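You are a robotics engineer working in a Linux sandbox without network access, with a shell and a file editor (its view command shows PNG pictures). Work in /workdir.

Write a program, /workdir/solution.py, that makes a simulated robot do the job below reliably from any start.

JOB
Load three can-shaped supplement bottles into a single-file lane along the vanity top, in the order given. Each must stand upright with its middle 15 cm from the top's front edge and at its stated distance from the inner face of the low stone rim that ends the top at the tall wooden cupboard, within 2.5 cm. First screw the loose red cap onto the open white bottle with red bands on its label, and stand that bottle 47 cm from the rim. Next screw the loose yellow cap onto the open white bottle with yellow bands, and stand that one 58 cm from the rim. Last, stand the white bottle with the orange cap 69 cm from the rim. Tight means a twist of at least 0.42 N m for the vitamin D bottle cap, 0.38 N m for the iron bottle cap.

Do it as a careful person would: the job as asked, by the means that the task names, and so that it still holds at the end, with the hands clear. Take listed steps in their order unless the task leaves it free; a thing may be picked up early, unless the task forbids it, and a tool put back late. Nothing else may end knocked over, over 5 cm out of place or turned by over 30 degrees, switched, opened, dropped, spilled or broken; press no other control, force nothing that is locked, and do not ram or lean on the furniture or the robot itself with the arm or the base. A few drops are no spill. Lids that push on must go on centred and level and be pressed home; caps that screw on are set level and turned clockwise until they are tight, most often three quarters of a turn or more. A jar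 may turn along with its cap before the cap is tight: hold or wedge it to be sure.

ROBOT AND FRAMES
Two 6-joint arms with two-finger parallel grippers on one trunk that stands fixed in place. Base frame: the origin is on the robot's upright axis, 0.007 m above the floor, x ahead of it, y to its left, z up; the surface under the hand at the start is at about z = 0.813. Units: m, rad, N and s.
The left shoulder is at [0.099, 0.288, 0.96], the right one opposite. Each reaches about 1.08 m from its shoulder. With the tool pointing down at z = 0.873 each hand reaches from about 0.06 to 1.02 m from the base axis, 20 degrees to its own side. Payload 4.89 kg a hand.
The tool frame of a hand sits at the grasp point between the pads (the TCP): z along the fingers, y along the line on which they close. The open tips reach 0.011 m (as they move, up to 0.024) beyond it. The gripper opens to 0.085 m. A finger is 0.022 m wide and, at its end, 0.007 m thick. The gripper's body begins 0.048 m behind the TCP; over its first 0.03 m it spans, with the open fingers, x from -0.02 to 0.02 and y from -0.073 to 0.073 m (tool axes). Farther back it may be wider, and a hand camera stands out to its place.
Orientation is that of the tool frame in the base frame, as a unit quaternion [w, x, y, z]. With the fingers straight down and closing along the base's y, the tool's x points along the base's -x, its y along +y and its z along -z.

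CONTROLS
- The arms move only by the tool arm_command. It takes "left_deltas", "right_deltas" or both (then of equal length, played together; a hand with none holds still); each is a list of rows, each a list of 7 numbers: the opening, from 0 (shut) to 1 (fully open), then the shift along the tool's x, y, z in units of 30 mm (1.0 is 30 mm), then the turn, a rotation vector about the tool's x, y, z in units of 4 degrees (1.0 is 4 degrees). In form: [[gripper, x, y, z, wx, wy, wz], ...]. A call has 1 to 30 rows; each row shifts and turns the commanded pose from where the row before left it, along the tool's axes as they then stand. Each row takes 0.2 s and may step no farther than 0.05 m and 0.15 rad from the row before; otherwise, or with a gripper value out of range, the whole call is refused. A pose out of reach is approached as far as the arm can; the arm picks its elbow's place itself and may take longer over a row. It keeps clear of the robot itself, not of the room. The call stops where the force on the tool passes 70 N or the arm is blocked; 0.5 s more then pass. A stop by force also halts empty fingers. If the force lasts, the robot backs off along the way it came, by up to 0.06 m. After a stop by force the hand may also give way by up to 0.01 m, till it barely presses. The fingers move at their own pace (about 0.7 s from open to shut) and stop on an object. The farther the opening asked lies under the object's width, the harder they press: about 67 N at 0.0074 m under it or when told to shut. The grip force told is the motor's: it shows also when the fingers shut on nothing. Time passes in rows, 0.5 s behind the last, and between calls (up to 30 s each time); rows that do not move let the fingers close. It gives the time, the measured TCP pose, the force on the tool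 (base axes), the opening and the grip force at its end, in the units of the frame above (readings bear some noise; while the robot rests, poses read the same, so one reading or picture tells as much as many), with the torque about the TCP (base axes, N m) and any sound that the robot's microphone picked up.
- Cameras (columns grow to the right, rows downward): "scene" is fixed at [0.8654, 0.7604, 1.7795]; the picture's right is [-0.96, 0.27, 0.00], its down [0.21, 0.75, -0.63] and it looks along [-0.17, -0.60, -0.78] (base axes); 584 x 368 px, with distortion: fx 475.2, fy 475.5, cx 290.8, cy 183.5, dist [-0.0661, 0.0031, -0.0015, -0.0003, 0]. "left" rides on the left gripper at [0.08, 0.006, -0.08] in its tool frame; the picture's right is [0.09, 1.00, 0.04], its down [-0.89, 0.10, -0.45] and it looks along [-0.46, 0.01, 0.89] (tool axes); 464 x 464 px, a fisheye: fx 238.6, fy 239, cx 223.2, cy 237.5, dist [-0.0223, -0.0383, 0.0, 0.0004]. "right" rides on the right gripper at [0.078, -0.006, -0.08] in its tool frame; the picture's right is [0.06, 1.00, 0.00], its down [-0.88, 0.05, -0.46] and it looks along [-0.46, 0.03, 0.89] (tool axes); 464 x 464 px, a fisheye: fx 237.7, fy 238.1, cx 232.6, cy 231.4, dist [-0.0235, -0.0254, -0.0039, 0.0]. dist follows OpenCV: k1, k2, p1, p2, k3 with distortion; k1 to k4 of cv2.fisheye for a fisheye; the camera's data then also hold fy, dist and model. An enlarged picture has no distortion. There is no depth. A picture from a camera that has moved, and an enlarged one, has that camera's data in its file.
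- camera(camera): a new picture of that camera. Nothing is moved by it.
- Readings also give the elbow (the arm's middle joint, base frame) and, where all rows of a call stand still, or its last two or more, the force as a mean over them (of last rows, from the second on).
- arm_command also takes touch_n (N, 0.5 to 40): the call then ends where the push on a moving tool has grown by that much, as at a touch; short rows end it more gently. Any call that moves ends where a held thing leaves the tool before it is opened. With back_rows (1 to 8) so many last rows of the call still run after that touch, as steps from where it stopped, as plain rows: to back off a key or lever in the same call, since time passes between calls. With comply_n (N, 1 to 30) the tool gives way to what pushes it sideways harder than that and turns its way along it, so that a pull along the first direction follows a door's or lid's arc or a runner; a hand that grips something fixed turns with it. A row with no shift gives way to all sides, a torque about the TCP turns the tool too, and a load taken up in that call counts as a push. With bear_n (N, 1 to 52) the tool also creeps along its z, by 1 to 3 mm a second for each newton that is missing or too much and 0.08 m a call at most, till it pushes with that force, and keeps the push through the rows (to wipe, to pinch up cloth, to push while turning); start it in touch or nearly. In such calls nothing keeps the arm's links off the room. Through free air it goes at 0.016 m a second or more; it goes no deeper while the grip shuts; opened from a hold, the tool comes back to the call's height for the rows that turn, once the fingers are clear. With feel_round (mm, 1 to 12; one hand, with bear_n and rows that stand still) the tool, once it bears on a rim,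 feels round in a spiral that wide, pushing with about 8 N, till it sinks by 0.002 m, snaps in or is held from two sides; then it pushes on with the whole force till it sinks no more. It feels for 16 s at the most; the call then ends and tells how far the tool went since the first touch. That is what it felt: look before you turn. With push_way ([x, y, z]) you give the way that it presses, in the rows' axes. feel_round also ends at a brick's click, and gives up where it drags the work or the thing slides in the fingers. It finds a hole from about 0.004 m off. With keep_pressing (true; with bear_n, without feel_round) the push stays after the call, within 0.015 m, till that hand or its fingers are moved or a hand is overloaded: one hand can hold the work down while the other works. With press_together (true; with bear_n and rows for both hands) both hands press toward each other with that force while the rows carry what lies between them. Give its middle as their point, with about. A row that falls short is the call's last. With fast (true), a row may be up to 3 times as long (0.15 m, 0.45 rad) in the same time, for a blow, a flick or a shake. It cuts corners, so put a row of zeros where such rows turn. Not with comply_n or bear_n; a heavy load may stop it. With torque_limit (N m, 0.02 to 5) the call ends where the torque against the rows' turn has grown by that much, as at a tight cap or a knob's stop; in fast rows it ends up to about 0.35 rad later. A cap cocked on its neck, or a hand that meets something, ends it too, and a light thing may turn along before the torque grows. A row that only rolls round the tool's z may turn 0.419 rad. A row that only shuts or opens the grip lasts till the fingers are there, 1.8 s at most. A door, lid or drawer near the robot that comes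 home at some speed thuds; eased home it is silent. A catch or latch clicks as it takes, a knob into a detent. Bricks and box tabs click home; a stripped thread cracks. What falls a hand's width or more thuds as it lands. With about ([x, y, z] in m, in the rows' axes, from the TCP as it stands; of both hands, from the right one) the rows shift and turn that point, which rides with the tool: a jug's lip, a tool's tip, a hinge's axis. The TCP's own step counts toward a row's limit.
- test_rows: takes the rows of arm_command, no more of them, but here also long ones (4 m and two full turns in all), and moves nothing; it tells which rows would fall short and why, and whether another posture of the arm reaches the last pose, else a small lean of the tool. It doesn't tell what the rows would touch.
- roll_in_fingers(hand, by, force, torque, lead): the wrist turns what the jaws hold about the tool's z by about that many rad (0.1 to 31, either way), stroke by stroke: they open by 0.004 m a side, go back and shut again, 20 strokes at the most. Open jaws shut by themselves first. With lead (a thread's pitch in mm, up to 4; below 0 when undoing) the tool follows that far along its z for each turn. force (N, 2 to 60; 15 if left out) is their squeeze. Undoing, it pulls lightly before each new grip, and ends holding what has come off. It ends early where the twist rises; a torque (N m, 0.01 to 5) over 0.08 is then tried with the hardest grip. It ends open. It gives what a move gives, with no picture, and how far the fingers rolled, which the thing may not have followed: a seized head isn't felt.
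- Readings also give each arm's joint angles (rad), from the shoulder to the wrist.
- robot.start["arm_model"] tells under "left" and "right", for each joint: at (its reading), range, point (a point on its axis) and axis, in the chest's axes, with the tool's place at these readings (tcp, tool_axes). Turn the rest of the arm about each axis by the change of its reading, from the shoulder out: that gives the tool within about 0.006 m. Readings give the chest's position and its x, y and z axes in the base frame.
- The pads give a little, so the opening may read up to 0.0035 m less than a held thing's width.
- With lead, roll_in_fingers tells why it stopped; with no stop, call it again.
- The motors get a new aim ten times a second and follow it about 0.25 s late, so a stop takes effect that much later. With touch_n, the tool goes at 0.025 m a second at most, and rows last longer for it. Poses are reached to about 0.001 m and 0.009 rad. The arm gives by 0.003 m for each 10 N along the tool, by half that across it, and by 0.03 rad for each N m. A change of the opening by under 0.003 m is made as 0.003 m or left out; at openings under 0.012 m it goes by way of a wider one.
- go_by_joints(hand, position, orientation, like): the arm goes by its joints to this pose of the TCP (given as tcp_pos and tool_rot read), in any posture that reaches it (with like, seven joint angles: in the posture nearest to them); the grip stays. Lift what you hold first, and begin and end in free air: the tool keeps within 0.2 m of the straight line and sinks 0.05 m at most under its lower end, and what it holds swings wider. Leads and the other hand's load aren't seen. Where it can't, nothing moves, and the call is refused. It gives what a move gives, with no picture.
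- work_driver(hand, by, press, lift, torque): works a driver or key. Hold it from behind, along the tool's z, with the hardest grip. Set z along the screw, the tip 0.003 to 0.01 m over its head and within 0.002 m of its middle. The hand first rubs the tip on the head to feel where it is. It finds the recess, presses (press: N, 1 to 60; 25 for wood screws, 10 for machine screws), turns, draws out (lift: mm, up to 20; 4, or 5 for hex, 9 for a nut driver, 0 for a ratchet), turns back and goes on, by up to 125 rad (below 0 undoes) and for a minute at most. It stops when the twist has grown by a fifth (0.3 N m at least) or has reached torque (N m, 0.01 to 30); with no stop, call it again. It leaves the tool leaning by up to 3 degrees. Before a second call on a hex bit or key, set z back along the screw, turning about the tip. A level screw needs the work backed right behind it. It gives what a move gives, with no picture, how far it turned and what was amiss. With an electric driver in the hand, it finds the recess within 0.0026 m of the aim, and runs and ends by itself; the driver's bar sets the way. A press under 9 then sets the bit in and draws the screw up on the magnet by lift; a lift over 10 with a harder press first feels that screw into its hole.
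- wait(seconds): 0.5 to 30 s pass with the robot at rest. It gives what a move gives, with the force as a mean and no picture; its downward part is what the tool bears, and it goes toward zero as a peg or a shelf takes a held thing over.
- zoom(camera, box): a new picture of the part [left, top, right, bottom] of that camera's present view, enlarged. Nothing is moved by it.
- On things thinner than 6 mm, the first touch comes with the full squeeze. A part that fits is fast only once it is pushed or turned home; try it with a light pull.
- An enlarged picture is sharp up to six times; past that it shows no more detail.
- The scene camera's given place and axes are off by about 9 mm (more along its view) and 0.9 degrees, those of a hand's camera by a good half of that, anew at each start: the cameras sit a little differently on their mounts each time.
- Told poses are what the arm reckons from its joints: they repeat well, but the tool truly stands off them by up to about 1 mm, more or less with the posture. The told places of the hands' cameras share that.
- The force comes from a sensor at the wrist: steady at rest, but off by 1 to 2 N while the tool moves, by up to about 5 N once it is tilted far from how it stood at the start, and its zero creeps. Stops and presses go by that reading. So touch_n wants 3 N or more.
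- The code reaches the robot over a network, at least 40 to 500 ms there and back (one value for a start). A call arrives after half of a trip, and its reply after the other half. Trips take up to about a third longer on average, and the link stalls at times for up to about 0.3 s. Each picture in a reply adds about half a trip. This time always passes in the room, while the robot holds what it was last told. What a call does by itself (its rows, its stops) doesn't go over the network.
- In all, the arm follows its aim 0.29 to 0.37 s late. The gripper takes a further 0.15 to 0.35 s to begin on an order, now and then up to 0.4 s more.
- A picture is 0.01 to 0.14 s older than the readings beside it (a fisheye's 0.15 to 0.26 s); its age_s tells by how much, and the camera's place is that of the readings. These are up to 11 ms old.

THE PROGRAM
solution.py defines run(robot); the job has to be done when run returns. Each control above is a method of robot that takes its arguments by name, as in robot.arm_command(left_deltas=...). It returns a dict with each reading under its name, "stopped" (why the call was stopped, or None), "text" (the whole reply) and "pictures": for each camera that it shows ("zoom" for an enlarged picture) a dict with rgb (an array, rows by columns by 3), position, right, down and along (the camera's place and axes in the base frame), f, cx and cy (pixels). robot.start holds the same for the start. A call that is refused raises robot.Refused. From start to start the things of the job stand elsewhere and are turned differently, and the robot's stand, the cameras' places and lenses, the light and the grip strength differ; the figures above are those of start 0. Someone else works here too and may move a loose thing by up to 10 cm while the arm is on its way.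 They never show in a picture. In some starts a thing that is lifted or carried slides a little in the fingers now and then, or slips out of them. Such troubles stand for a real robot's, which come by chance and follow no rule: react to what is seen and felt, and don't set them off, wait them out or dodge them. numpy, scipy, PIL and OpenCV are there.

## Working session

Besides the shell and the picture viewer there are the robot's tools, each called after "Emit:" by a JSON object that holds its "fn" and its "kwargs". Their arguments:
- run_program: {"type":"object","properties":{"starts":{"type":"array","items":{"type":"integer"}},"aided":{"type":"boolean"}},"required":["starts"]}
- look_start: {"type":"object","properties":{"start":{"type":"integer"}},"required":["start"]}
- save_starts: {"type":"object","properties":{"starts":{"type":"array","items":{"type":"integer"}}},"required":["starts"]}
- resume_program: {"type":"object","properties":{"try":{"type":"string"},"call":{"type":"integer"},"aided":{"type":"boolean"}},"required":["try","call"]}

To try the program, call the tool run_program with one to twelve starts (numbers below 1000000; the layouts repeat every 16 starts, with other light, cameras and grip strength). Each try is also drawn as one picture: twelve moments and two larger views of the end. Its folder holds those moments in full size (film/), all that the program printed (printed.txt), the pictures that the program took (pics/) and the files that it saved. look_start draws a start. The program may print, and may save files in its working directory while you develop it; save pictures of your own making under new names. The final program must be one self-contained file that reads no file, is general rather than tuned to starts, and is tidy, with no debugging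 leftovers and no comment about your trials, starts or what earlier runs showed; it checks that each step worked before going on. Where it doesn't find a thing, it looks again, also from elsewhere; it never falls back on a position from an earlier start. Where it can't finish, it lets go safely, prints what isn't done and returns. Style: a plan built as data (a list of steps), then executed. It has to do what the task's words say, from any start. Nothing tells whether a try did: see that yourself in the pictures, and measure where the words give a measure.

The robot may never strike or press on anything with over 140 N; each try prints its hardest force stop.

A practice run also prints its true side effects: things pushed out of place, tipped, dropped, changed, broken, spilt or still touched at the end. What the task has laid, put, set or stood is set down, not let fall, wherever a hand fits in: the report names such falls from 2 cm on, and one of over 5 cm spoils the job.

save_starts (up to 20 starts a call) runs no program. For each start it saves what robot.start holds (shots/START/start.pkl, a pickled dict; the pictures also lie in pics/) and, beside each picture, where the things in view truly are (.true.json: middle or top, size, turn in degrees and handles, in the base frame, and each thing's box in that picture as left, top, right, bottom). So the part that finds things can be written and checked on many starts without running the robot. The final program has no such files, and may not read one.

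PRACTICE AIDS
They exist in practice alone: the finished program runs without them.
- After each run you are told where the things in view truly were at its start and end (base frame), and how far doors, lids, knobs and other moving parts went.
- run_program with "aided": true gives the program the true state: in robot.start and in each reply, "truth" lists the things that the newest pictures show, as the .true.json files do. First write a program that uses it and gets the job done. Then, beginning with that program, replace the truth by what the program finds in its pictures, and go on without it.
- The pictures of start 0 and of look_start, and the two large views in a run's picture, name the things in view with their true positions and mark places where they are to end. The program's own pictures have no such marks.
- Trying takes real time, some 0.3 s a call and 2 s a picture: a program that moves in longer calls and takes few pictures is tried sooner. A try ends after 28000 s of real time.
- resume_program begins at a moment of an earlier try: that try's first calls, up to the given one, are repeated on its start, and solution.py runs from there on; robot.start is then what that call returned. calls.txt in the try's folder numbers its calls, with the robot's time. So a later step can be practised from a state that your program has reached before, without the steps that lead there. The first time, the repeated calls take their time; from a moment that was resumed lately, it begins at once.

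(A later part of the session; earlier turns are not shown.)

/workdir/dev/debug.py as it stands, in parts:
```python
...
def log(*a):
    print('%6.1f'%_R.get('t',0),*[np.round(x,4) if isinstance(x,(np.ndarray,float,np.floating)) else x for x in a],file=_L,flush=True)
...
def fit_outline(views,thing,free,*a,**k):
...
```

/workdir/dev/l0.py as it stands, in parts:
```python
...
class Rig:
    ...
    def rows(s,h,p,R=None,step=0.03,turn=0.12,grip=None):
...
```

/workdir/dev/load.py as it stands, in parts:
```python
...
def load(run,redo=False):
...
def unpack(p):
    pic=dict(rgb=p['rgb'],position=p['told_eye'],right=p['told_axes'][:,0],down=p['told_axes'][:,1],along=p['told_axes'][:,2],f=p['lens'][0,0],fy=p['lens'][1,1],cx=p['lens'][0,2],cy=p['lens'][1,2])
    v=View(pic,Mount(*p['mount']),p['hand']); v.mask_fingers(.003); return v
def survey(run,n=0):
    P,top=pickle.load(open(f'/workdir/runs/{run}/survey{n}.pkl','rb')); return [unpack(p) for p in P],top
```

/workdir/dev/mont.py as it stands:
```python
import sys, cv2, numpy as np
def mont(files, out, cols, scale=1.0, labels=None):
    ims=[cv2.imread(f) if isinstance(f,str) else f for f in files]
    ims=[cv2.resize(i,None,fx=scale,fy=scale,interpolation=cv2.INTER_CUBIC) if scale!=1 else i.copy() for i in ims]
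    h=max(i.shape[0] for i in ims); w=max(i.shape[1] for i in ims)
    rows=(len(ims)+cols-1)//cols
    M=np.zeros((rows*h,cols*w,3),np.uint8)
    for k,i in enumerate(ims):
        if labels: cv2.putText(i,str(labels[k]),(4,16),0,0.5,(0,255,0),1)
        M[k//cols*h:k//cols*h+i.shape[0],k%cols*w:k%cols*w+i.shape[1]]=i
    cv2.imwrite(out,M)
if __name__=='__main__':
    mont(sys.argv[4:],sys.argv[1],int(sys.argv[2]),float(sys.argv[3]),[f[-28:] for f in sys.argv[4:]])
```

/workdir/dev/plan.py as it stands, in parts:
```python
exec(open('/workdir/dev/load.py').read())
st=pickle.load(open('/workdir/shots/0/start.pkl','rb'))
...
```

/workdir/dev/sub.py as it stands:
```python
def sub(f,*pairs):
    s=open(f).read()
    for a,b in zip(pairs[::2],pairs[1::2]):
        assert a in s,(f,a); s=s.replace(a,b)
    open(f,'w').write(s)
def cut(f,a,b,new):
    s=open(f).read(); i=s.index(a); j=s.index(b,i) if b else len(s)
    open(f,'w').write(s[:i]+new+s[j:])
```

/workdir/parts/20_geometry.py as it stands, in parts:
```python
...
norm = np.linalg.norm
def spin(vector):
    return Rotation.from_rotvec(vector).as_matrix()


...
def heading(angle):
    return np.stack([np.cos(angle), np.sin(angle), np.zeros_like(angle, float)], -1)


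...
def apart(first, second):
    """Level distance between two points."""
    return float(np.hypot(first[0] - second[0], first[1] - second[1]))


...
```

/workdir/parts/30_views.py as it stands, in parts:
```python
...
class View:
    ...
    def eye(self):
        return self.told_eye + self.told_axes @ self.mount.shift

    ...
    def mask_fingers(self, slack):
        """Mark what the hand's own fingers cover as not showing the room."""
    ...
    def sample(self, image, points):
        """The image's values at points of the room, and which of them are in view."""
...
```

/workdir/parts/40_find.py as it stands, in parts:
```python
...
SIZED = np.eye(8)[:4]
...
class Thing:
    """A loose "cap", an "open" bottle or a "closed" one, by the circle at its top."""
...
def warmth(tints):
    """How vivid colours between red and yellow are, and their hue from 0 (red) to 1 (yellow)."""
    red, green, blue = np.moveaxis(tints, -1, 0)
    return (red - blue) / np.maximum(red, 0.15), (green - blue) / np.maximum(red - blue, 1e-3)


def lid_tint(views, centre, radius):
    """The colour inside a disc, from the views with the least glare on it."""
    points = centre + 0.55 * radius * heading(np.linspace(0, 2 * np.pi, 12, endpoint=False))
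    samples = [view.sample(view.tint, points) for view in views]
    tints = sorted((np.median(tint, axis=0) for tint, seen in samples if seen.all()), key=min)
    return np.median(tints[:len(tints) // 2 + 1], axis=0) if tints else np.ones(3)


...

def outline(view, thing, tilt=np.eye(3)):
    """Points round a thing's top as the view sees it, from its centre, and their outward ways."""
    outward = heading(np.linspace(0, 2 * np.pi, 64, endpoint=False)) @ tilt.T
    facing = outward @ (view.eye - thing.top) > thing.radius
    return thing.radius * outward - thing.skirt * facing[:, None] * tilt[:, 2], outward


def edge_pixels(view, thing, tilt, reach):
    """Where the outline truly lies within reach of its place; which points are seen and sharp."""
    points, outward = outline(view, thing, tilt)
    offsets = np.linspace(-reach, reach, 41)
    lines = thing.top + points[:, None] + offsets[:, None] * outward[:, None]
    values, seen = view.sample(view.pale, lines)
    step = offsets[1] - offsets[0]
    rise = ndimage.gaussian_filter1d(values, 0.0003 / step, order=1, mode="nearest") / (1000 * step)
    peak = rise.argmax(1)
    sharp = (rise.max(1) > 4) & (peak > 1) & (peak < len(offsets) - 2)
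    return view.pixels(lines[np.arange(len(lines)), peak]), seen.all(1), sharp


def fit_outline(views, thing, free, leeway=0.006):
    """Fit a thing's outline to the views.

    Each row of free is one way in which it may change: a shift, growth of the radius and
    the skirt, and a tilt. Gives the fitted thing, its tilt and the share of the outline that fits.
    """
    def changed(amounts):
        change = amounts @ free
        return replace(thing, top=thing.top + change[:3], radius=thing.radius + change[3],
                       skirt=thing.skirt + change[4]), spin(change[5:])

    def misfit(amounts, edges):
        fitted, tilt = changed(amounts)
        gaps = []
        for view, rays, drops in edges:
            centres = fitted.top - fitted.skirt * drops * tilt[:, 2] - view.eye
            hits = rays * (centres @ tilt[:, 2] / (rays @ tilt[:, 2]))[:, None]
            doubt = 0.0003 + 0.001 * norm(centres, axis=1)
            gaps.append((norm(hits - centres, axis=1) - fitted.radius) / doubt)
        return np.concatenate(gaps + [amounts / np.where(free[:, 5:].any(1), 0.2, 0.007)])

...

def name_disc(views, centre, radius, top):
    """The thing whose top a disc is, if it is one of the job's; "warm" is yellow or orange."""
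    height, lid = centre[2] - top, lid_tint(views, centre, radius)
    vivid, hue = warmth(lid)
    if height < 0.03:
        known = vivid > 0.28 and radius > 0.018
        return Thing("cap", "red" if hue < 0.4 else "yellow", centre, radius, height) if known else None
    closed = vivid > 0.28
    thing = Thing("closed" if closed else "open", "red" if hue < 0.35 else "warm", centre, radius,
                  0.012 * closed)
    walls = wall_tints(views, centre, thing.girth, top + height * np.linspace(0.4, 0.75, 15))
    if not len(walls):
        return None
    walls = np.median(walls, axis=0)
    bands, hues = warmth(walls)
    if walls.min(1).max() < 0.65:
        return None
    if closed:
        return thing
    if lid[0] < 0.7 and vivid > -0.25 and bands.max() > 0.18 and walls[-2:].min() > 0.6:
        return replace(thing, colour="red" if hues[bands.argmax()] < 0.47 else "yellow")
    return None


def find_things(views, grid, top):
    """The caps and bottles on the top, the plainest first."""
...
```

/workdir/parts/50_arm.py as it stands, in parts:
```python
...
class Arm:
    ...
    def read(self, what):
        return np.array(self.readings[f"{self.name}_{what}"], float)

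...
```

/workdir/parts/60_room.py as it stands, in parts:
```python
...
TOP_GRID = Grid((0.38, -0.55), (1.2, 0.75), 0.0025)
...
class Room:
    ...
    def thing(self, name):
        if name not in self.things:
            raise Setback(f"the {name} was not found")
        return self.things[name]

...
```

```bash
cd /workdir && grep -n -E "bear|touch|grip" runs/013_start2/log.txt | grep -v -E "wind_back|run_down" | cut -c1-210 | head -50
```

```text
16: 188.4 #90 take/ease/glide r [0.5836 0.0027 0.8573] o 0.0752 g 0.0 F [-5.1, -1.3, 0.4] Tz -0.48 {'touch_n': 6} 
17: 190.4 #91 take/ease/glide r [0.5837 0.0017 0.8564] o 0.0752 g 0.2 F [-5.1, -1.3, 0.0] Tz -0.49 {'touch_n': 6} 
19: 192.2 #93 take/grip/jaws r [0.5837 0.0017 0.8564] o 0.0533 g 0.1 F [-5.2, -1.1, -0.1] Tz -0.51  
20: 194.2 #94 take/grip/jaws r [0.5837 0.0017 0.8564] o 0.0475 g 35.3 F [-5.4, -1.1, 0.0] Tz -0.54  
32: 227.2 #109 take/ease/glide l [0.7503 0.015  0.8401] o 0.0625 g 0.0 F [0.2, -0.2, 1.1] Tz 0.02 {'touch_n': 6} 
34: 229.3 #111 take/grip/jaws l [0.7503 0.015  0.8401] o 0.0491 g 0.0 F [0.2, -0.5, 1.2] Tz 0.02  
35: 231.7 #112 take/grip/jaws l [0.7503 0.015  0.8402] o 0.0439 g 47.9 F [0.1, -0.4, 1.4] Tz 0.03  
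37: 238.3 #114 screw_on/set_cap_on/bear l [0.5868 0.0057 0.9436] o 0.0439 g 46.9 F [0.5, 0.0, -0.2] Tz 0.02  
39: 241.1 #116 set_cap_on/ease/glide l [0.5857 0.0062 0.9255] o 0.0439 g 47.9 F [-0.1, -0.8, 0.6] Tz 0.01 {'touch_n': 6} 
40: 244.8 #117 screw_on/set_cap_on/touch l [0.5859 0.0061 0.9144] o 0.0439 g 48.3 F [0.6, -0.2, 0.7] Tz 0.03 {'touch_n': 4} STOP the force on the tool changed by as much as was asked; the commanded pose now lie
41: 247.6 #119 screw_on/set_cap_on l [0.586  0.0059 0.9143] o 0.0439 g 48.2 F [-0.9, 0.7, 6.6] Tz 0.03 {'bear_n': 8} 
94: 374.6 #176 take/ease/glide r [0.5853 0.0059 0.8691] o 0.0713 g 0.0 F [0.1, -0.6, 1.2] Tz 0.02 {'touch_n': 6} 
95: 376.5 #177 take/ease/glide r [0.5857 0.0059 0.8681] o 0.0713 g 0.0 F [0.2, -0.7, 1.6] Tz 0.02 {'touch_n': 6} 
97: 378.6 #179 take/grip/jaws r [0.5857 0.0059 0.8681] o 0.054 g 0.0 F [0.0, -0.6, 1.5] Tz 0.02  
98: 380.6 #180 take/grip/jaws r [0.5857 0.006  0.8682] o 0.0464 g 27.4 F [0.4, -0.5, 1.8] Tz 0.01  
99: 387.4 #181 stand/carry/bear r [ 0.6393 -0.3158  0.883 ] o 0.0464 g 26.9 F [0.3, -0.5, 0.2] Tz -0.01  
100: 388.3 #182 stand/carry/bear r [ 0.6393 -0.3158  0.883 ] o 0.0464 g 27.8 F [0.1, -0.5, 0.3] Tz 0.0  
101: 391.0 #183 carry/set_down/touch r [ 0.6394 -0.3158  0.8682] o 0.0464 g 27.1 F [0.7, -0.7, 1.8] Tz 0.0 {'touch_n': 4} STOP the force on the tool changed by as much as was asked; the commanded pose now lies 
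111: 417.3 #195 take/ease/glide r [0.6196 0.1376 0.8545] o 0.0776 g 0.0 F [-5.0, -1.6, 1.2] Tz -0.57 {'touch_n': 6} 
112: 419.2 #196 take/ease/glide r [0.6186 0.138  0.8566] o 0.0776 g 0.0 F [-4.7, -1.4, 0.9] Tz -0.56 {'touch_n': 6} 
114: 421.2 #198 take/grip/jaws r [0.6186 0.138  0.8566] o 0.0569 g 0.1 F [-4.4, -1.9, 1.1] Tz -0.51  
115: 423.8 #199 take/grip/jaws r [0.6185 0.138  0.8566] o 0.0517 g 37.6 F [-4.5, -1.5, 0.9] Tz -0.52  
127: 455.5 #214 take/ease/glide l [0.755  0.1176 0.8394] o 0.0664 g 0.1 F [0.2, -0.2, 0.3] Tz 0.02 {'touch_n': 6} 
128: 457.4 #215 take/ease/glide l [0.7541 0.1178 0.8396] o 0.0664 g 0.1 F [0.2, -0.6, 0.2] Tz 0.01 {'touch_n': 6} 
130: 459.3 #217 take/grip/jaws l [0.7541 0.1178 0.8396] o 0.0533 g 0.1 F [0.3, -0.5, 0.2] Tz 0.02  
131: 461.1 #218 take/grip/jaws l [0.7542 0.1183 0.8397] o 0.0475 g 37.3 F [0.1, -0.2, 0.3] Tz 0.02  
133: 467.6 #220 screw_on/set_cap_on/bear l [0.6206 0.142  0.9504] o 0.0475 g 37.5 F [0.0, 0.0, 0.2] Tz 0.0  
135: 470.3 #222 set_cap_on/ease/glide l [0.6197 0.1423 0.9335] o 0.0475 g 36.9 F [0.1, -0.1, 0.8] Tz 0.02 {'touch_n': 6} 
136: 474.0 #223 screw_on/set_cap_on/touch l [0.6198 0.1421 0.9217] o 0.0475 g 37.1 F [0.7, -0.4, 0.8] Tz 0.02 {'touch_n': 4} STOP the force on the tool changed by as much as was asked; the commanded pose now li
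137: 476.8 #225 screw_on/set_cap_on l [0.6199 0.1419 0.9216] o 0.0475 g 37.1 F [-0.3, -0.1, 6.0] Tz 0.02 {'bear_n': 8} 
191: 604.5 #283 take/ease/glide r [0.6209 0.1412 0.8764] o 0.0752 g 0.0 F [0.0, -1.1, 2.1] Tz 0.04 {'touch_n': 6} 
193: 606.4 #285 take/grip/jaws r [0.6209 0.1412 0.8764] o 0.058 g 0.1 F [0.1, -1.3, 2.0] Tz 0.03  
194: 608.2 #286 take/grip/jaws r [0.6209 0.1412 0.8765] o 0.052 g 34.9 F [-0.3, -1.1, 2.2] Tz 0.03  
195: 614.9 #287 stand/carry/bear r [ 0.6495 -0.2065  0.8907] o 0.052 g 34.8 F [-0.5, -0.6, 1.1] Tz 0.0  
196: 615.9 #288 stand/carry/bear r [ 0.6495 -0.2065  0.8907] o 0.052 g 35.3 F [-0.4, -0.6, 1.1] Tz 0.0  
197: 618.5 #289 carry/set_down/touch r [ 0.6504 -0.2066  0.8767] o 0.052 g 35.4 F [-0.5, -0.9, 2.8] Tz 0.0 {'touch_n': 4} STOP the force on the tool changed by as much as was asked; the commanded pose now lies 
207: 644.9 #301 take/ease/glide r [ 0.9647 -0.2132  0.8646] o 0.0716 g 0.2 F [-2.4, -0.6, 1.9] Tz 0.03 {'touch_n': 6} 
209: 646.8 #303 take/grip/jaws r [ 0.9648 -0.2132  0.8646] o 0.0547 g 0.1 F [-2.0, -0.6, 1.9] Tz 0.03  
210: 648.6 #304 take/grip/jaws r [ 0.9648 -0.2133  0.8648] o 0.0461 g 23.1 F [-2.0, -0.5, 2.1] Tz 0.02  
211: 655.3 #305 stand/carry/bear r [ 0.6623 -0.0968  0.9086] o 0.0461 g 22.7 F [-1.0, -0.5, 2.0] Tz 0.0  
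212: 656.7 #306 stand/carry/bear r [ 0.6622 -0.0968  0.9086] o 0.0461 g 22.7 F [-1.1, -0.4, 2.0] Tz -0.01  
213: 662.1 #307 carry/set_down/touch r [ 0.6628 -0.0967  0.8649] o 0.0461 g 23.4 F [-2.0, -0.4, 2.4] Tz -0.03 {'touch_n': 4} STOP the force on the tool changed by as much as was asked; the commanded pose now li
```

```bash
cd /workdir && grep "open yellow" runs/013_start174/log.txt; cat > dev/moved.py <<'E'
import json,glob,pickle,numpy as np,os,sys
def truth(s):
    T={}
    for f in glob.glob(f'/workdir/shots/{s}/pics/*.true.json'):
        j=json.load(open(f))
        for t in (j if isinstance(j,list) else j.get('things',j)):
            T[t['name']]=t
    return T
def xy(t): return np.array(next(v for k,v in t.items() if isinstance(v,list) and len(v)==3 and k!='size')[:2])
N={'red bottle':'iron bottle','yellow bottle':'vitamin D bottle','orange bottle':'vitamin C bottle','red cap':'iron bottle cap','yellow cap':'vitamin D bottle cap'}
if __name__=='__main__':
  print(truth(0)['iron bottle'])
  for d in sorted(glob.glob(f'/workdir/runs/{sys.argv[1]}*')):
    if not os.path.exists(d+'/room0.pkl'): continue
    s=int(d.split('start')[1]); T=truth(s%16)
    th=pickle.load(open(d+'/room0.pkl','rb'))[2]
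    print(d.split('/')[-1],[ (round(1000*np.linalg.norm(th[k]['top'][:2]-xy(T[v]))) if k in th and v in T else None) for k,v in N.items()])
E
python dev/moved.py '01[0-3]'
```

```text
 150.6 fit  open yellow 35 4 top [0.5678 0.4826 0.9106] d_mm [0.3 0.1 1. ] r 0.0185 tilt 0.0 share 0.99
{'name': 'iron bottle', 'centre': [0.671, 0.345, 0.853], 'size': [0.048, 0.048, 0.08], 'yaw': -143.0, 'tilt': 0, 'foot_top_z': [0.813, 0.893], 'box': [159, 265, 196, 317]}
010_start1 [1, 1, 1, 1, 1]
011_start0 [1, 1, 1, None, 1]
011_start14 [0, 0, 0, None, 1]
011_start5 [0, 0, 1, None, 0]
011_start9 [None, None, None, None, None]
012_start15 [1, 1, 1, None, None]
012_start3 [1, 1, 1, 1, 1]
012_start4 [None, None, None, None, None]
012_start6 [None, None, None, None, None]
012_start7 [0, 1, 1, 1, 2]
012_start8 [0, 1, 0, None, 1]
013_start11 [0, 0, 1, None, None]
013_start160 [0, 1, 1, None, 1]
013_start162 [None, None, None, None, None]
013_start171 [1, 1, 1, None, None]
013_start172 [0, 0, 0, None, 0]
013_start173 [0, 0, 1, None, None]
013_start2 [None, None, None, None, None]
```

```bash
cd /workdir && cat > /tmp/s.py <<'E'
exec(open('/workdir/dev/load.py').read())
rng=np.random.default_rng(0); rows=[]; low=[]
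for f in sorted(glob.glob('/workdir/runs/01[23]*/f*.pkl')):
    P,t,free=pickle.load(open(f,'rb')); V=[unpack(p) for p in P]
    for v in V: v.mask_fingers(.002)
    t=Thing(**t)
    if len(V)>1: continue
    t0,_,s0=fit_outline(V,t,free); low.append((s0,f,t.kind,norm(V[0].eye-t.top)))
    for dist in(.006,.01,.015,.025,.04,.08):
        t1,_,s=fit_outline(V,replace(t0,top=t0.top+dist*heading(rng.uniform(0,6.3))),free)
        rows.append((dist,s,apart(t1.top,t0.top),f,t.kind))
for dist in(.006,.01,.015,.025,.04,.08):
    r=[x for x in rows if x[0]==dist]; bad=sorted([x[1] for x in r if x[2]>.003])[::-1]
    print(dist,len(r),'right',sum(x[2]<=.003 for x in r),'wrong>0.3:',sum(b>=.3 for b in bad),'>0.45:',sum(b>=.45 for b in bad),np.round(bad[:8],2))
low.sort()
for l in low[:16]: print(round(l[0],2),l[1][14:],l[2],round(l[3],2))
print(np.percentile([l[0] for l in low],[5,10,25,50]))
os.system('python dev/mont.py view/low.jpg 6 0.5 '+' '.join(l[1][:-3]+'jpg' for l in low[:12]))
E
python /tmp/s.py
```

```text
0.006 339 right 339 wrong>0.3: 0 >0.45: 0 []
0.01 339 right 268 wrong>0.3: 46 >0.45: 21 [0.59 0.59 0.59 0.59 0.59 0.58 0.56 0.53]
0.015 339 right 89 wrong>0.3: 110 >0.45: 31 [0.72 0.67 0.61 0.59 0.58 0.56 0.56 0.55]
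0.025 339 right 0 wrong>0.3: 47 >0.45: 5 [0.53 0.49 0.48 0.47 0.46 0.45 0.42 0.42]
0.04 339 right 0 wrong>0.3: 99 >0.45: 17 [0.63 0.55 0.52 0.5  0.5  0.49 0.48 0.48]
0.08 339 right 0 wrong>0.3: 34 >0.45: 7 [0.68 0.6  0.52 0.5  0.5  0.46 0.45 0.44]
0.39 012_start8/f017.pkl open 0.09
0.39 012_start7/f014.pkl open 0.1
0.42 012_start7/f001.pkl open 0.08
0.44 012_start4/f017.pkl open 0.07
0.45 012_start7/f020.pkl open 0.07
0.47 012_start6/f014.pkl open 0.1
0.47 012_start6/f017.pkl open 0.08
0.5 012_start6/f001.pkl open 0.09
0.5 013_start173/f014.pkl open 0.09
0.53 012_start4/f016.pkl open 0.19
0.54 012_start8/f001.pkl open 0.09
0.55 013_start173/f001.pkl open 0.08
0.55 013_start173/f020.pkl open 0.07
0.56 012_start15/f020.pkl cap 0.12
0.56 012_start7/f017.pkl open 0.1
0.56 012_start8/f014.pkl closed 0.09
[0.57443182 0.69920213 0.953125   1.        ]
```

View /workdir/view/low.jpg

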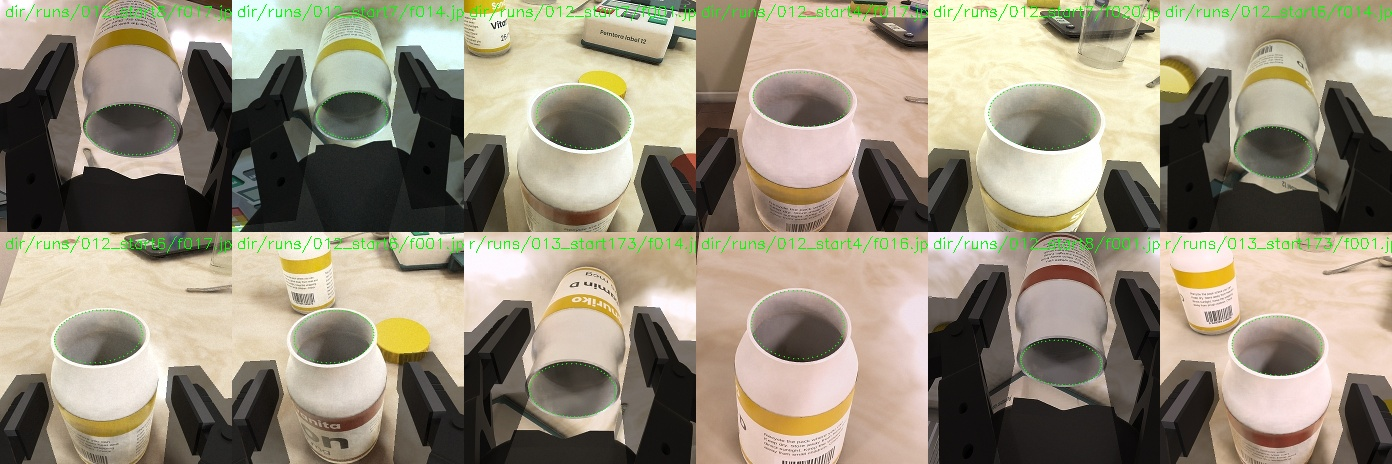

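```bash
cd /workdir && cat > /tmp/s.py <<'E'
exec(open('/workdir/dev/load.py').read())
rng=np.random.default_rng(0); good=[]; bad=[]
def meas(V,t):
    v=V[0]; points,outward=outline(v,t); out=[]
    off=np.linspace(-.004,.004,41); step=off[1]-off[0]
    vals,seen=v.sample(v.pale,t.top+points[:,None]+off[:,None]*outward[:,None]); ok=seen[:,8:-8].all(1); n=max(ok.sum(),20)
    rise=ndimage.gaussian_filter1d(vals,0.0004/step,order=1,mode='nearest')/(1000*step)
    for w in(.001,.002):
        r=rise[:,abs(off)<=w+1e-6].max(1)[ok]
        out+=[(r>th).sum()/n for th in(4,7,10,14)]
    return out
for f in sorted(glob.glob('/workdir/runs/01[23]*/f*.pkl')):
    P,t,free=pickle.load(open(f,'rb')); V=[unpack(p) for p in P]
    for v in V: v.mask_fingers(.002)
    t=Thing(**t)
    if len(V)>1: continue
    t0,_,s0=fit_outline(V,t,free); good.append([t.kind=='open',s0,fit_outline(V,t0,SIZED,.001)[2]]+meas(V,t0))
    for dist in(.01,.015,.025,.04,.08):
        t1,_,s=fit_outline(V,replace(t0,top=t0.top+dist*heading(rng.uniform(0,6.3))),free)
        if apart(t1.top,t0.top)>.003: bad.append([t.kind=='open',s,fit_outline(V,t1,SIZED,.001)[2]]+meas(V,t1))
good,bad=np.array(good),np.array(bad)
for k in(0,1):
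    print('open' if k else 'coloured'); print(np.round(np.percentile(good[good[:,0]==k,1:],[0,1,5,20],axis=0),2)); print(np.round(np.percentile(bad[bad[:,0]==k,1:],[100,99,95,80],axis=0),2))
E
python /tmp/s.py
```

```text
coloured
[[0.56 0.56 0.59 0.59 0.56 0.53 0.59 0.59 0.59 0.53]
 [0.59 0.74 0.79 0.77 0.75 0.71 0.8  0.78 0.75 0.74]
 [0.76 0.92 0.97 0.97 0.94 0.88 1.   1.   0.97 0.91]
 [0.97 0.97 1.   1.   1.   1.   1.   1.   1.   1.  ]]
[[0.75 1.   0.91 0.83 0.75 0.72 1.   0.94 0.89 0.81]
 [0.61 1.   0.79 0.67 0.6  0.53 0.94 0.84 0.73 0.67]
 [0.5  0.98 0.63 0.56 0.48 0.42 0.75 0.64 0.6  0.55]
 [0.33 0.5  0.45 0.32 0.25 0.21 0.53 0.39 0.32 0.28]]
open
[[0.39 0.38 0.89 0.77 0.56 0.52 0.96 0.94 0.83 0.66]
 [0.39 0.69 0.9  0.8  0.7  0.61 0.99 0.94 0.85 0.77]
 [0.45 0.86 0.93 0.84 0.79 0.7  1.   0.96 0.91 0.84]
 [0.57 1.   1.   1.   1.   0.92 1.   1.   1.   0.99]]
[[0.75 1.   0.85 0.75 0.75 0.67 0.96 0.8  0.77 0.77]
 [0.61 0.72 0.76 0.64 0.62 0.56 0.84 0.73 0.72 0.62]
 [0.5  0.51 0.67 0.47 0.42 0.39 0.75 0.58 0.5  0.47]
 [0.33 0.36 0.47 0.31 0.26 0.21 0.56 0.4  0.32 0.28]]
```

```bash
cd /workdir && python - <<'E'
exec(open('dev/sub.py').read())
f='parts/40_find.py'
cut(f,'\n\ndef outline(','def name_disc','''
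def outline(view, thing, tilt=np.eye(3)):
    """Points round a thing's top as the view sees it, from its centre, and their outward ways."""
    outward = heading(np.linspace(0, 2 * np.pi, 64, endpoint=False)) @ tilt.T
    facing = outward @ (view.eye - thing.top) > thing.radius
    return thing.radius * outward - thing.skirt * facing[:, None] * tilt[:, 2], outward


def edge_pixels(view, thing, tilt, reach):
    """The steepest edge near each point of an outline: its pixel, its slope and whether it shows."""
    points, outward = outline(view, thing, tilt)
    step = 0.0002
    offsets = np.arange(-reach - 0.001, reach + 0.0011, step)
    lines = thing.top + points[:, None] + offsets[:, None] * outward[:, None]
    values, seen = view.sample(view.pale, lines)
    rise = ndimage.gaussian_filter1d(values, 1.75, order=1, mode="nearest") / (1000 * step)
    rise *= abs(offsets) < reach + step / 2
    return view.pixels(lines[np.arange(len(lines)), rise.argmax(1)]), rise.max(1), seen.all(1)


def fit_outline(views, thing, free, leeway=0.006):
    """Fit a thing's outline to the views.

    Each row of free is one way in which it may change: a shift, growth of the radius and
    the skirt, and a tilt. Gives the fitted thing, its tilt and the share of its outline
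    that lies on a plain edge.
    """
    def changed(amounts):
        change = amounts @ free
        return replace(thing, top=thing.top + change[:3], radius=thing.radius + change[3],
                       skirt=thing.skirt + change[4]), spin(change[5:])

    def misfit(amounts, edges):
        fitted, tilt = changed(amounts)
        gaps = []
        for view, rays, drops in edges:
            centres = fitted.top - fitted.skirt * drops * tilt[:, 2] - view.eye
            hits = rays * (centres @ tilt[:, 2] / (rays @ tilt[:, 2]))[:, None]
            doubt = 0.0003 + 0.001 * norm(centres, axis=1)
            gaps.append((norm(hits - centres, axis=1) - fitted.radius) / doubt)
        return np.concatenate(gaps + [amounts / np.where(free[:, 5:].any(1), 0.2, 0.007)])

    steps = np.arange(-leeway, leeway + 1e-6, 0.001)
    trials = np.array(list(itertools.product(steps, steps)))
    strength = np.zeros(len(trials))
    for view in views:
        points, outward = outline(view, thing)
        points = thing.top + (trials @ free[:2, :3])[:, None] + points
        outside, seen = view.sample(view.pale, points + 0.0008 * outward)
        inside, _ = view.sample(view.pale, points - 0.0008 * outward)
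        strength += (np.tanh((outside - inside) / 20) * seen).sum(1)
    amounts = np.r_[trials[strength.argmax()], np.zeros(len(free) - 2)]
    for reach in (0.004, 0.003, 0.002):
        fitted, tilt = changed(amounts)
        edges = []
        for view in views:
            pixels, slope, seen = edge_pixels(view, fitted, tilt, reach)
            drops = outline(view, fitted, tilt)[0] @ tilt[:, 2:] < -1e-6
            sharp = seen & (slope > 4)
            edges.append((view, view.rays(pixels[sharp]), drops[sharp]))
        amounts = least_squares(misfit, amounts, args=(edges,), loss="cauchy", x_scale=0.001).x
    fitted, tilt = changed(amounts)
    slope, seen = np.hstack([edge_pixels(view, fitted, tilt, 0.001)[1:] for view in views])
    return fitted, tilt, float((slope > 6) @ seen / max(seen.sum(), 20))


''')
E
cat > /tmp/s.py <<'E'
exec(open('/workdir/dev/load.py').read())
rng=np.random.default_rng(0); good=[]; bad=[]; low=[]
for f in sorted(glob.glob('/workdir/runs/01[23]*/f*.pkl')):
    P,t,free=pickle.load(open(f,'rb')); V=[unpack(p) for p in P]
    for v in V: v.mask_fingers(.002)
    t=Thing(**t)
    t0,tilt,s0=fit_outline(V,t,free,.014 if len(free)==2 else .006); good.append([t.kind=='open',s0,warmth(lid_tint(V,t0.top,t0.radius))[0],apart(t0.top,t.top)*1000]); low.append((round(s0,2),f,len(V),len(free)))
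    if len(V)>1: continue
    for dist in(.015,.02,.025,.04,.08):
        p=t0.top+dist*heading(rng.uniform(0,6.3)); t1,_,s=fit_outline(V,replace(t0,top=p),free,.014)
        if apart(t1.top,t0.top)>.003: bad.append([t.kind=='open',s*(apart(t1.top,p)<.008),warmth(lid_tint(V,t1.top,t1.radius))[0]])
good,bad=np.array(good),np.array(bad)
for k in(0,1):
    print('open' if k else 'coloured'); print(np.round(np.percentile(good[good[:,0]==k,1:],[0,1,5,20,100],axis=0),2).T); print(np.round(np.percentile(bad[bad[:,0]==k,1:],[100,99.5,99,95,80],axis=0),2).T)
low.sort(); print(*low[:8],sep='\n')
os.system('python dev/mont.py view/low.jpg 6 0.5 '+' '.join(l[1][:-3]+'jpg' for l in low[:6]))
_f=fit_outline
def fit_outline(*a):
    r=_f(*a); S.append(round(r[2],2)); return r
for d in sorted(glob.glob('/workdir/runs/01[23]*')):
    V,top=survey(d.split('/')[-1]); S=[]; find_things(V,TOP_GRID,top); print(d[14:],sorted(S)[::-1])
E
python /tmp/s.py
```

```text
coloured
[[0.59 0.79 0.97 1.   1.  ]
 [0.   0.   0.1  0.3  0.88]
 [0.   0.   0.   0.   3.68]]
[[0.6  0.5  0.45 0.19 0.  ]
 [0.89 0.86 0.84 0.63 0.31]]
open
[[ 0.75  0.83  0.93  1.    1.  ]
 [-0.13 -0.1  -0.07 -0.04  0.24]
 [ 0.    0.    0.    0.    2.78]]
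[[0.65 0.6  0.49 0.26 0.  ]
 [0.61 0.49 0.47 0.16 0.05]]
(0.59, '/workdir/runs/012_start15/f020.pkl', 1, 2)
(0.7, '/workdir/runs/013_start173/f006.pkl', 1, 2)
(0.75, '/workdir/runs/012_start7/f020.pkl', 1, 2)
(0.77, '/workdir/runs/013_start173/f005.pkl', 1, 2)
(0.8, '/workdir/runs/013_start173/f010.pkl', 1, 2)
(0.83, '/workdir/runs/012_start7/f017.pkl', 1, 2)
(0.83, '/workdir/runs/013_start172/f011.pkl', 1, 2)
(0.84, '/workdir/runs/012_start15/f007.pkl', 1, 2)
012_start15 [0.99, 0.99, 0.98, 0.93, 0.9, 0.53]
012_start3 [1.0, 0.99, 0.99, 0.99, 0.96]
012_start4 [1.0, 0.98, 0.97, 0.96, 0.95, 0.49, 0.22]
012_start6 [1.0, 1.0, 0.96, 0.96, 0.95, 0.61]
012_start7 [1.0, 0.98, 0.98, 0.96, 0.96, 0.61, 0.5, 0.22, 0.04]
012_start8 [1.0, 1.0, 1.0, 1.0, 0.96, 0.55, 0.49]
013_start11 [1.0, 0.99, 0.98, 0.97, 0.96, 0.64, 0.52]
013_start13 [1.0, 1.0, 0.99, 0.96, 0.94, 0.47, 0.29]
013_start160 [1.0, 1.0, 1.0, 0.98, 0.97, 0.62]
013_start162 [1.0, 1.0, 1.0, 1.0, 0.99, 0.38, 0.28, 0.07]
013_start170 [1.0, 1.0, 0.99, 0.98, 0.98]
013_start171 [1.0, 1.0, 1.0, 0.98, 0.95, 0.46]
013_start172 [1.0, 1.0, 0.99, 0.99, 0.97, 0.52]
013_start173 [1.0, 1.0, 1.0, 0.96, 0.94, 0.53, 0.42]
013_start174 [1.0, 1.0, 1.0, 1.0, 0.99, 0.55]
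013_start2 [1.0, 0.99, 0.99, 0.97, 0.96, 0.55]
```

View /workdir/view/low.jpg

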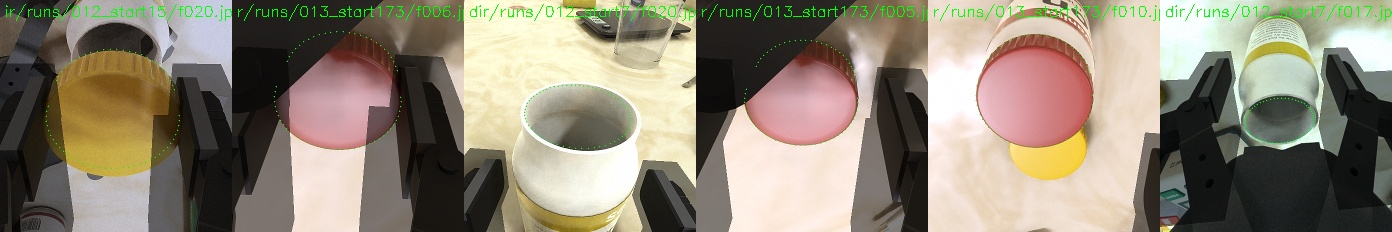

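```bash
cd /workdir && grep -n -A22 "fit 18 " runs/012_start15/log.txt | cut -c1-200; python dev/mont.py view/a.jpg 4 0.7 runs/012_start15/f018.jpg runs/012_start15/f019.jpg runs/012_start15/f020.jpg runs/012_start15/f021.jpg; python - <<'E'
import glob,re
for d in sorted(glob.glob('/workdir/runs/01[0-3]*')):
    L=open(d+'/log.txt').read().split('\n'); o=[]
    for l in L:
        m=re.search(r' ([\d.]+) *\] o ([\d.]+)',l)
        if 'take/grip' in l: z,w=float(m[1]),float(m[2])
        if 'set_down/touch' in l: o.append((round(1000*(float(m[1])-z),1),round(1000*(float(m[2])-w),1)))
    print(d[14:],o)
E
```

```text
132: 446.7 fit 18 cap yellow 1 2 top [0.7378 0.206  0.8357] d_mm [-0.1  0.   0. ] r 0.0241 tilt 0.0 share 0.95
133- 448.4 #220 take/grip/jaws l [0.7389 0.2061 0.8463] o 0.0532 g 0.0 F [-0.1, -0.3, 0.5] Tz 0.0  
134- 450.3 #221 take/grip/jaws l [0.7388 0.2061 0.8464] o 0.048 g 40.2 F [-0.2, -0.3, 0.9] Tz 0.01  
135- 450.3 fit 19 cap yellow 1 2 top [0.738  0.2054 0.8357] d_mm [ 0.2 -0.6  0. ] r 0.0241 tilt 0.0 share 0.94
136- 457.2 #223 screw_on/set_cap_on/bear l [0.7396 0.0004 0.9572] o 0.048 g 39.5 F [0.0, -0.7, -0.3] Tz -0.01  
137- 458.4 #224 screw_on/set_cap_on/bear l [0.7396 0.0004 0.9572] o 0.048 g 39.2 F [0.1, -0.6, -0.2] Tz -0.01  
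138- 458.4 fit 20 cap yellow 1 2 top [ 0.7398 -0.0041  0.9465] d_mm [-0.3 -3.6  0. ] r 0.0241 tilt 0.0 share 0.56
139- 461.1 #226 set_cap_on/ease/glide l [0.7398 0.0048 0.9404] o 0.048 g 39.2 F [0.2, -0.7, 1.0] Tz 0.01 {'touch_n': 6} 
140- 464.9 #227 screw_on/set_cap_on/touch l [0.7396 0.0043 0.9284] o 0.048 g 39.2 F [0.3, 0.5, 1.1] Tz 0.01 {'touch_n': 4} STOP the force on the tool changed by as much as was asked; the commanded pos
141- 467.7 #229 screw_on/set_cap_on l [0.7398 0.0041 0.9283] o 0.048 g 39.2 F [-0.6, -0.6, 8.0] Tz 0.0 {'bear_n': 8} 
142- 472.4 #230 screw_on/run_down l [0.7405 0.0038 0.9282] o 0.048 g 39.6 F [2.8, -2.6, 5.7] Tz 0.05 {'bear_n': 6, 'torque_limit': 0.2} 
143- 474.6 #231 run_down/wind_back/jaws l [0.7408 0.0036 0.9283] o 0.0584 g 0.0 F [0.0, -0.1, 0.0] Tz -0.01  
144- 478.9 #232 run_down/wind_back/glide l [0.7388 0.0015 0.9268] o 0.0584 g 0.1 F [0.4, -0.3, -0.3] Tz 0.0  
145- 480.8 #233 wind_back/ease/glide l [ 0.7402 -0.0003  0.9287] o 0.0584 g 0.0 F [-0.1, 0.1, -0.1] Tz -0.01 {'touch_n': 6} 
146- 482.6 #234 wind_back/grip/jaws l [ 0.7402 -0.0004  0.9287] o 0.0536 g 0.1 F [0.2, 0.1, -0.2] Tz 0.0  
147- 484.5 #235 wind_back/grip/jaws l [ 0.7402 -0.0004  0.9288] o 0.0476 g 35.4 F [-0.1, 0.1, 0.2] Tz -0.01  
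148- 488.8 #236 screw_on/run_down l [ 0.7397 -0.0001  0.9286] o 0.0476 g 35.4 F [-3.5, 0.4, 5.9] Tz 0.05 {'bear_n': 6, 'torque_limit': 0.2} 
149- 490.9 #237 run_down/wind_back/jaws l [0.7392 0.0001 0.9287] o 0.0584 g 0.1 F [0.8, 0.0, -0.4] Tz -0.01  
150- 495.2 #238 run_down/wind_back/glide l [0.7419 0.0005 0.9282] o 0.0584 g 0.1 F [-0.2, -0.7, -0.3] Tz 0.0  
151- 497.1 #239 wind_back/ease/glide l [0.7395 0.0003 0.9292] o 0.0584 g 0.1 F [0.5, -0.4, -0.4] Tz 0.0 {'touch_n': 6} 
152- 498.9 #240 wind_back/grip/jaws l [0.7395 0.0003 0.9292] o 0.0536 g 0.1 F [0.5, -0.4, -0.6] Tz 0.0  
153- 500.8 #241 wind_back/grip/jaws l [0.7397 0.0003 0.9294] o 0.0476 g 40.9 F [0.4, -0.2, -0.1] Tz 0.01  
154- 505.1 #242 screw_on/run_down l [0.7394 0.     0.9283] o 0.048 g 41.6 F [-1.6, 0.4, 6.5] Tz 0.0 {'bear_n': 6, 'torque_limit': 0.2} 
010_start1 [(0.2, 0.0), (0.2, 0.0), (0.3, 0.0)]
011_start0 []
011_start14 [(0.0, 0.0)]
011_start5 [(0.1, 0.0), (-0.4, 0.0), (0.1, -0.4)]
011_start9 [(0.2, 0.0), (0.0, 0.0), (-0.2, 0.0), (0.1, 0.0)]
012_start15 [(-0.1, 0.0), (-0.3, 0.0), (0.0, 0.0)]
012_start3 [(0.2, 0.0), (0.1, 0.0), (0.0, -0.3)]
012_start4 [(0.0, 0.0), (0.1, 0.0), (0.4, 0.0), (0.0, 0.0)]
012_start6 [(0.0, 0.0), (0.0, 0.0), (-0.4, 0.0), (0.1, 0.0)]
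012_start7 [(0.0, 0.0), (0.0, 0.0), (0.0, 0.0), (1.0, 0.0), (0.0, 0.0)]
012_start8 [(0.0, 0.0), (0.3, 0.0), (0.5, 0.0), (0.6, 0.0), (-0.1, 0.0)]
013_start11 [(14.5, -0.8), (0.0, 0.0), (0.4, -0.8)]
013_start13 []
013_start160 [(0.2, 0.0), (0.1, 0.0), (0.5, 0.0), (0.0, 0.0)]
013_start162 [(-0.1, 0.0), (0.0, 0.0), (0.0, 0.0)]
013_start170 []
013_start171 [(0.3, 0.0), (0.4, -0.4), (-0.1, -0.7)]
013_start172 [(0.1, 0.0), (0.0, 0.0), (-0.2, 0.0)]
013_start173 [(0.2, 0.0), (0.1, 0.0), (0.1, 0.0), (0.0, 0.0), (0.0, 0.0)]
013_start174 []
013_start2 [(0.0, 0.0), (0.2, 0.0), (0.1, 0.0)]
```

View /workdir/view/a.jpg

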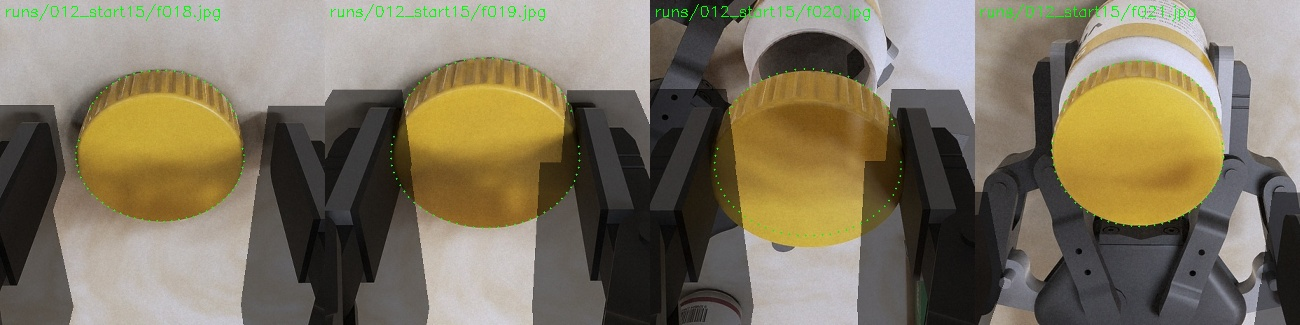

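```bash
cd /workdir && grep -B7 -A9 -m1 "set_down/touch" runs/013_start11/log.txt | cut -c1-190; grep -E "carry/bear|set_down/touch" runs/013_start171/log.txt | cut -c1-130;  cat > /tmp/s.py <<'E'
exec(open('/workdir/dev/load.py').read())
import re
for d in sorted(glob.glob('/workdir/runs/01[0-3]*')):
    L=open(d+'/log.txt').read().split('\n'); o=[]
    for a,b in zip(L,L[1:]):
        if ('set_cap_on/bear' in a or 'take/grip' in a) and re.search(r'fit \d+ cap',b):
            P,t,free=pickle.load(open(d+'/f%03d.pkl'%int(b.split()[2]),'rb')); v=unpack(P[0]); v.mask_fingers(.002); t=Thing(**t); ax=v.hand[1]
            free=np.zeros((4,8)); free[:3,:3]=ax.T; free[3,5:]=ax[:,1]
            t1,tilt,s=fit_outline([v],t,free)
            o.append('%s %5.1f %.2f |'%(' '.join('%4.1f'%x for x in 1000*ax.T@(t1.top-t.top)),np.degrees(Rotation.from_matrix(tilt).as_rotvec()@ax[:,1]),s))
    print('%-13s'%d[14:],*o)
E
python /tmp/s.py
```

```text
 370.0 #174 take/come_near/glide r [0.6692 0.0453 0.9586] o 0.0711 g 0.1 F [0.8, -0.3, 0.3] Tz 0.01  
 370.0 fit 10 closed red 1 2 top [0.6693 0.0465 0.9047] d_mm [0.3 1.2 0. ] r 0.0218 tilt 0.0 share 1.0
 375.4 #176 take/ease/glide r [0.6687 0.0468 0.8741] o 0.0711 g 0.1 F [1.2, -1.2, 0.5] Tz -0.01 {'touch_n': 6} 
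 375.4 fit 11 closed red 1 2 top [0.669  0.0463 0.9047] d_mm [-0.3 -0.2  0. ] r 0.0218 tilt 0.0 share 1.0
 377.4 #178 take/grip/jaws r [0.6684 0.0469 0.8734] o 0.054 g 0.1 F [1.4, -0.7, 0.3] Tz -0.02  
 379.2 #179 take/grip/jaws r [0.6684 0.047  0.8735] o 0.0464 g 23.9 F [1.2, -0.8, 0.2] Tz -0.02  
 385.1 #180 stand/carry/bear r [ 0.6613 -0.2403  0.8881] o 0.0456 g 16.9 F [1.8, 0.6, -0.1] Tz 0.0  
 386.3 #181 carry/set_down/touch r [ 0.6614 -0.2403  0.888 ] o 0.0456 g 16.5 F [1.6, 0.7, 0.7] Tz 0.0 {'touch_n': 4} STOP the force on the tool changed by as much as was asked; the commanded
 389.2 #183 set_down/withdraw/jaws r [ 0.6614 -0.2403  0.8881] o 0.0502 g 0.1 F [1.9, 0.3, 0.2] Tz 0.01  
 391.0 #184 set_down/withdraw/jaws r [ 0.6614 -0.2403  0.8881] o 0.0711 g 0.0 F [2.3, 0.2, 0.2] Tz 0.01  
 393.8 #185 set_down/withdraw/glide r [ 0.6613 -0.2402  0.9584] o 0.0711 g 0.0 F [0.9, 0.0, -0.7] Tz -0.01  
 395.9 #186 set_down/withdraw/glide r [ 0.6616 -0.2403  1.0326] o 0.0711 g 0.1 F [1.4, 0.1, 0.1] Tz -0.01  
 395.9 fit 12 closed red 1 2 top [ 0.6618 -0.2397  0.9047] d_mm [-0.6  0.6  0. ] r 0.0218 tilt 0.0 share 1.0
 400.8 #188 take/come_near/swing r [0.5558 0.1166 1.0326] o 0.0711 g 0.0 F [5.3, -1.8, 3.1] Tz 0.81  
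 403.7 #190 take/come_near/jaws r [0.5557 0.1167 1.0328] o 0.0779 g 0.1 F [6.1, -1.7, 3.1] Tz 0.89  
 406.3 #191 take/come_near/glide r [0.5564 0.1169 0.9621] o 0.0779 g 0.1 F [5.5, -0.7, 3.0] Tz 0.8  
 406.3 fit 13 open yellow 1 2 top [0.5744 0.1831 0.9101] d_mm [ 0.4 -0.6  0. ] r 0.0186 tilt 0.0 share 1.0
 383.4 #190 stand/carry/bear r [ 0.6621 -0.242   0.8885] o 0.0468 g 29.7 F [-0.1, 0.3, -0.5] Tz -0.01  
 386.0 #191 carry/set_down/touch r [ 0.6622 -0.2419  0.874 ] o 0.0468 g 29.0 F [0.3, -0.1, 0.8] Tz 0.0 {'touch_n': 4} STOP the for
 599.6 #295 stand/carry/bear r [ 0.6717 -0.133   0.8978] o 0.0511 g 33.7 F [0.1, 0.8, -0.2] Tz 0.0  
 602.1 #296 carry/set_down/touch r [ 0.6714 -0.1333  0.8824] o 0.0511 g 33.3 F [0.0, -0.2, 0.5] Tz 0.0 {'touch_n': 4} STOP the for
 638.4 #313 stand/carry/bear r [ 0.682  -0.0228  0.9006] o 0.0468 g 31.8 F [2.0, -0.4, 0.4] Tz 0.07  
 639.5 #314 stand/carry/bear r [ 0.682  -0.0228  0.9006] o 0.0468 g 32.0 F [1.9, -0.3, 0.6] Tz 0.07  
 643.6 #315 carry/set_down/touch r [ 0.6812 -0.0235  0.8705] o 0.0468 g 31.8 F [1.6, -0.3, 2.3] Tz 0.04 {'touch_n': 4} STOP the fo
010_start1     1.0 -0.2 -1.0   0.3 1.00 |  0.2 -0.8 -1.1   1.2 1.00 |  0.0 -1.8  0.5  -1.6 1.00 |  0.8 -0.1  0.2  -1.5 1.00 |
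011_start0   
011_start14    1.4  0.2 -1.4  -0.5 1.00 |  0.3  0.5  0.1  -4.9 1.00 |
011_start5     1.3  0.7 -0.9  -1.4 1.00 | -0.0 -0.0 -0.0  -4.5 1.00 | -0.2  0.7  0.6  -2.2 1.00 |  0.5  0.1  0.2  -2.6 1.00 |
011_start9     0.7  0.3 -0.6  -0.8 1.00 |  1.0  0.2 -0.4  -2.3 1.00 |  0.2  0.6 -0.1  -0.1 1.00 | -0.1  0.3  1.1  -2.3 1.00 |
012_start15    0.1  0.0  0.4  -2.2 1.00 |  0.1 -0.5  2.2  -7.2 0.91 | -0.4  0.5  0.9  -1.8 1.00 | -1.0 -0.4 -4.6  -3.6 1.00 |
012_start3     0.9  0.5 -0.5  -1.2 1.00 |  1.2  0.2 -0.5  -1.2 1.00 | -0.6 -0.1  1.0  -2.0 1.00 | -0.2  0.6  0.4  -0.9 1.00 |
012_start4    -0.0 -0.5 -0.4   1.3 1.00 |  0.8  0.0 -3.1   5.1 1.00 | -0.4  0.8  0.6  -0.0 1.00 | -0.4 -0.1  1.1  -3.1 1.00 |
012_start6     0.6  0.3 -0.2  -2.0 1.00 |  0.6 -0.1 -0.4  -3.4 1.00 |  0.7  1.5 -1.0   0.3 1.00 |  0.2 -0.1  0.4  -4.1 1.00 |
012_start7     1.6  0.2 -2.1   0.6 0.94 |  1.6 -0.5 -1.0  -2.5 1.00 |  0.3 -0.6 -0.0  -1.2 1.00 |  0.4  0.2  0.2  -2.7 1.00 |
012_start8     1.0  0.1 -0.6  -1.3 1.00 |  0.8 -0.0 -1.1  -1.7 1.00 |  1.0  0.1 -0.8  -0.2 1.00 |  0.2  0.1  0.0  -2.1 1.00 |
013_start11   -0.2 -0.0  0.5  -1.5 1.00 |  0.0  0.4 -0.6  -1.5 1.00 | -0.2  0.4  0.1   0.1 1.00 | -0.0 -0.0  0.5  -0.8 1.00 |
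013_start13  
013_start160   0.5  0.4 -0.2  -1.3 1.00 | -0.1  0.2  0.6  -3.0 1.00 |  0.1  0.1 -0.5   0.3 1.00 |  0.2  0.4  0.5  -2.8 1.00 |
013_start162   1.4 -0.3 -1.7   1.1 1.00 |  0.1  0.2  0.5  -3.1 1.00 | -0.2  0.3  0.5  -1.3 1.00 | -0.2 -0.1  0.2  -1.7 1.00 |
013_start170 
013_start171   0.7  0.5 -0.2  -2.2 1.00 |  0.9  0.2  0.0  -4.3 1.00 |  0.5  0.6 -0.8   0.5 1.00 |  0.2 -0.2  0.5  -2.8 1.00 |
013_start172   0.0  0.2  0.1  -1.1 1.00 |  0.1 -0.0  0.2  -2.2 1.00 | -0.8  0.3  1.2  -1.4 1.00 | -0.1  0.1  1.0  -2.8 1.00 |
013_start173   0.6  0.6 -0.8   0.0 0.68 |  1.0 -0.0 -0.6  -1.2 1.00 | -0.1  0.4  0.7  -1.8 1.00 |  0.4 -0.0 -0.1  -1.9 1.00 |
013_start174 
013_start2     0.5  0.1 -0.1  -1.5 1.00 |  0.5 -0.1  0.4  -4.3 1.00 |  0.2  0.4  0.8  -0.8 1.00 |  0.2 -0.3  0.7  -2.2 1.00 |
```

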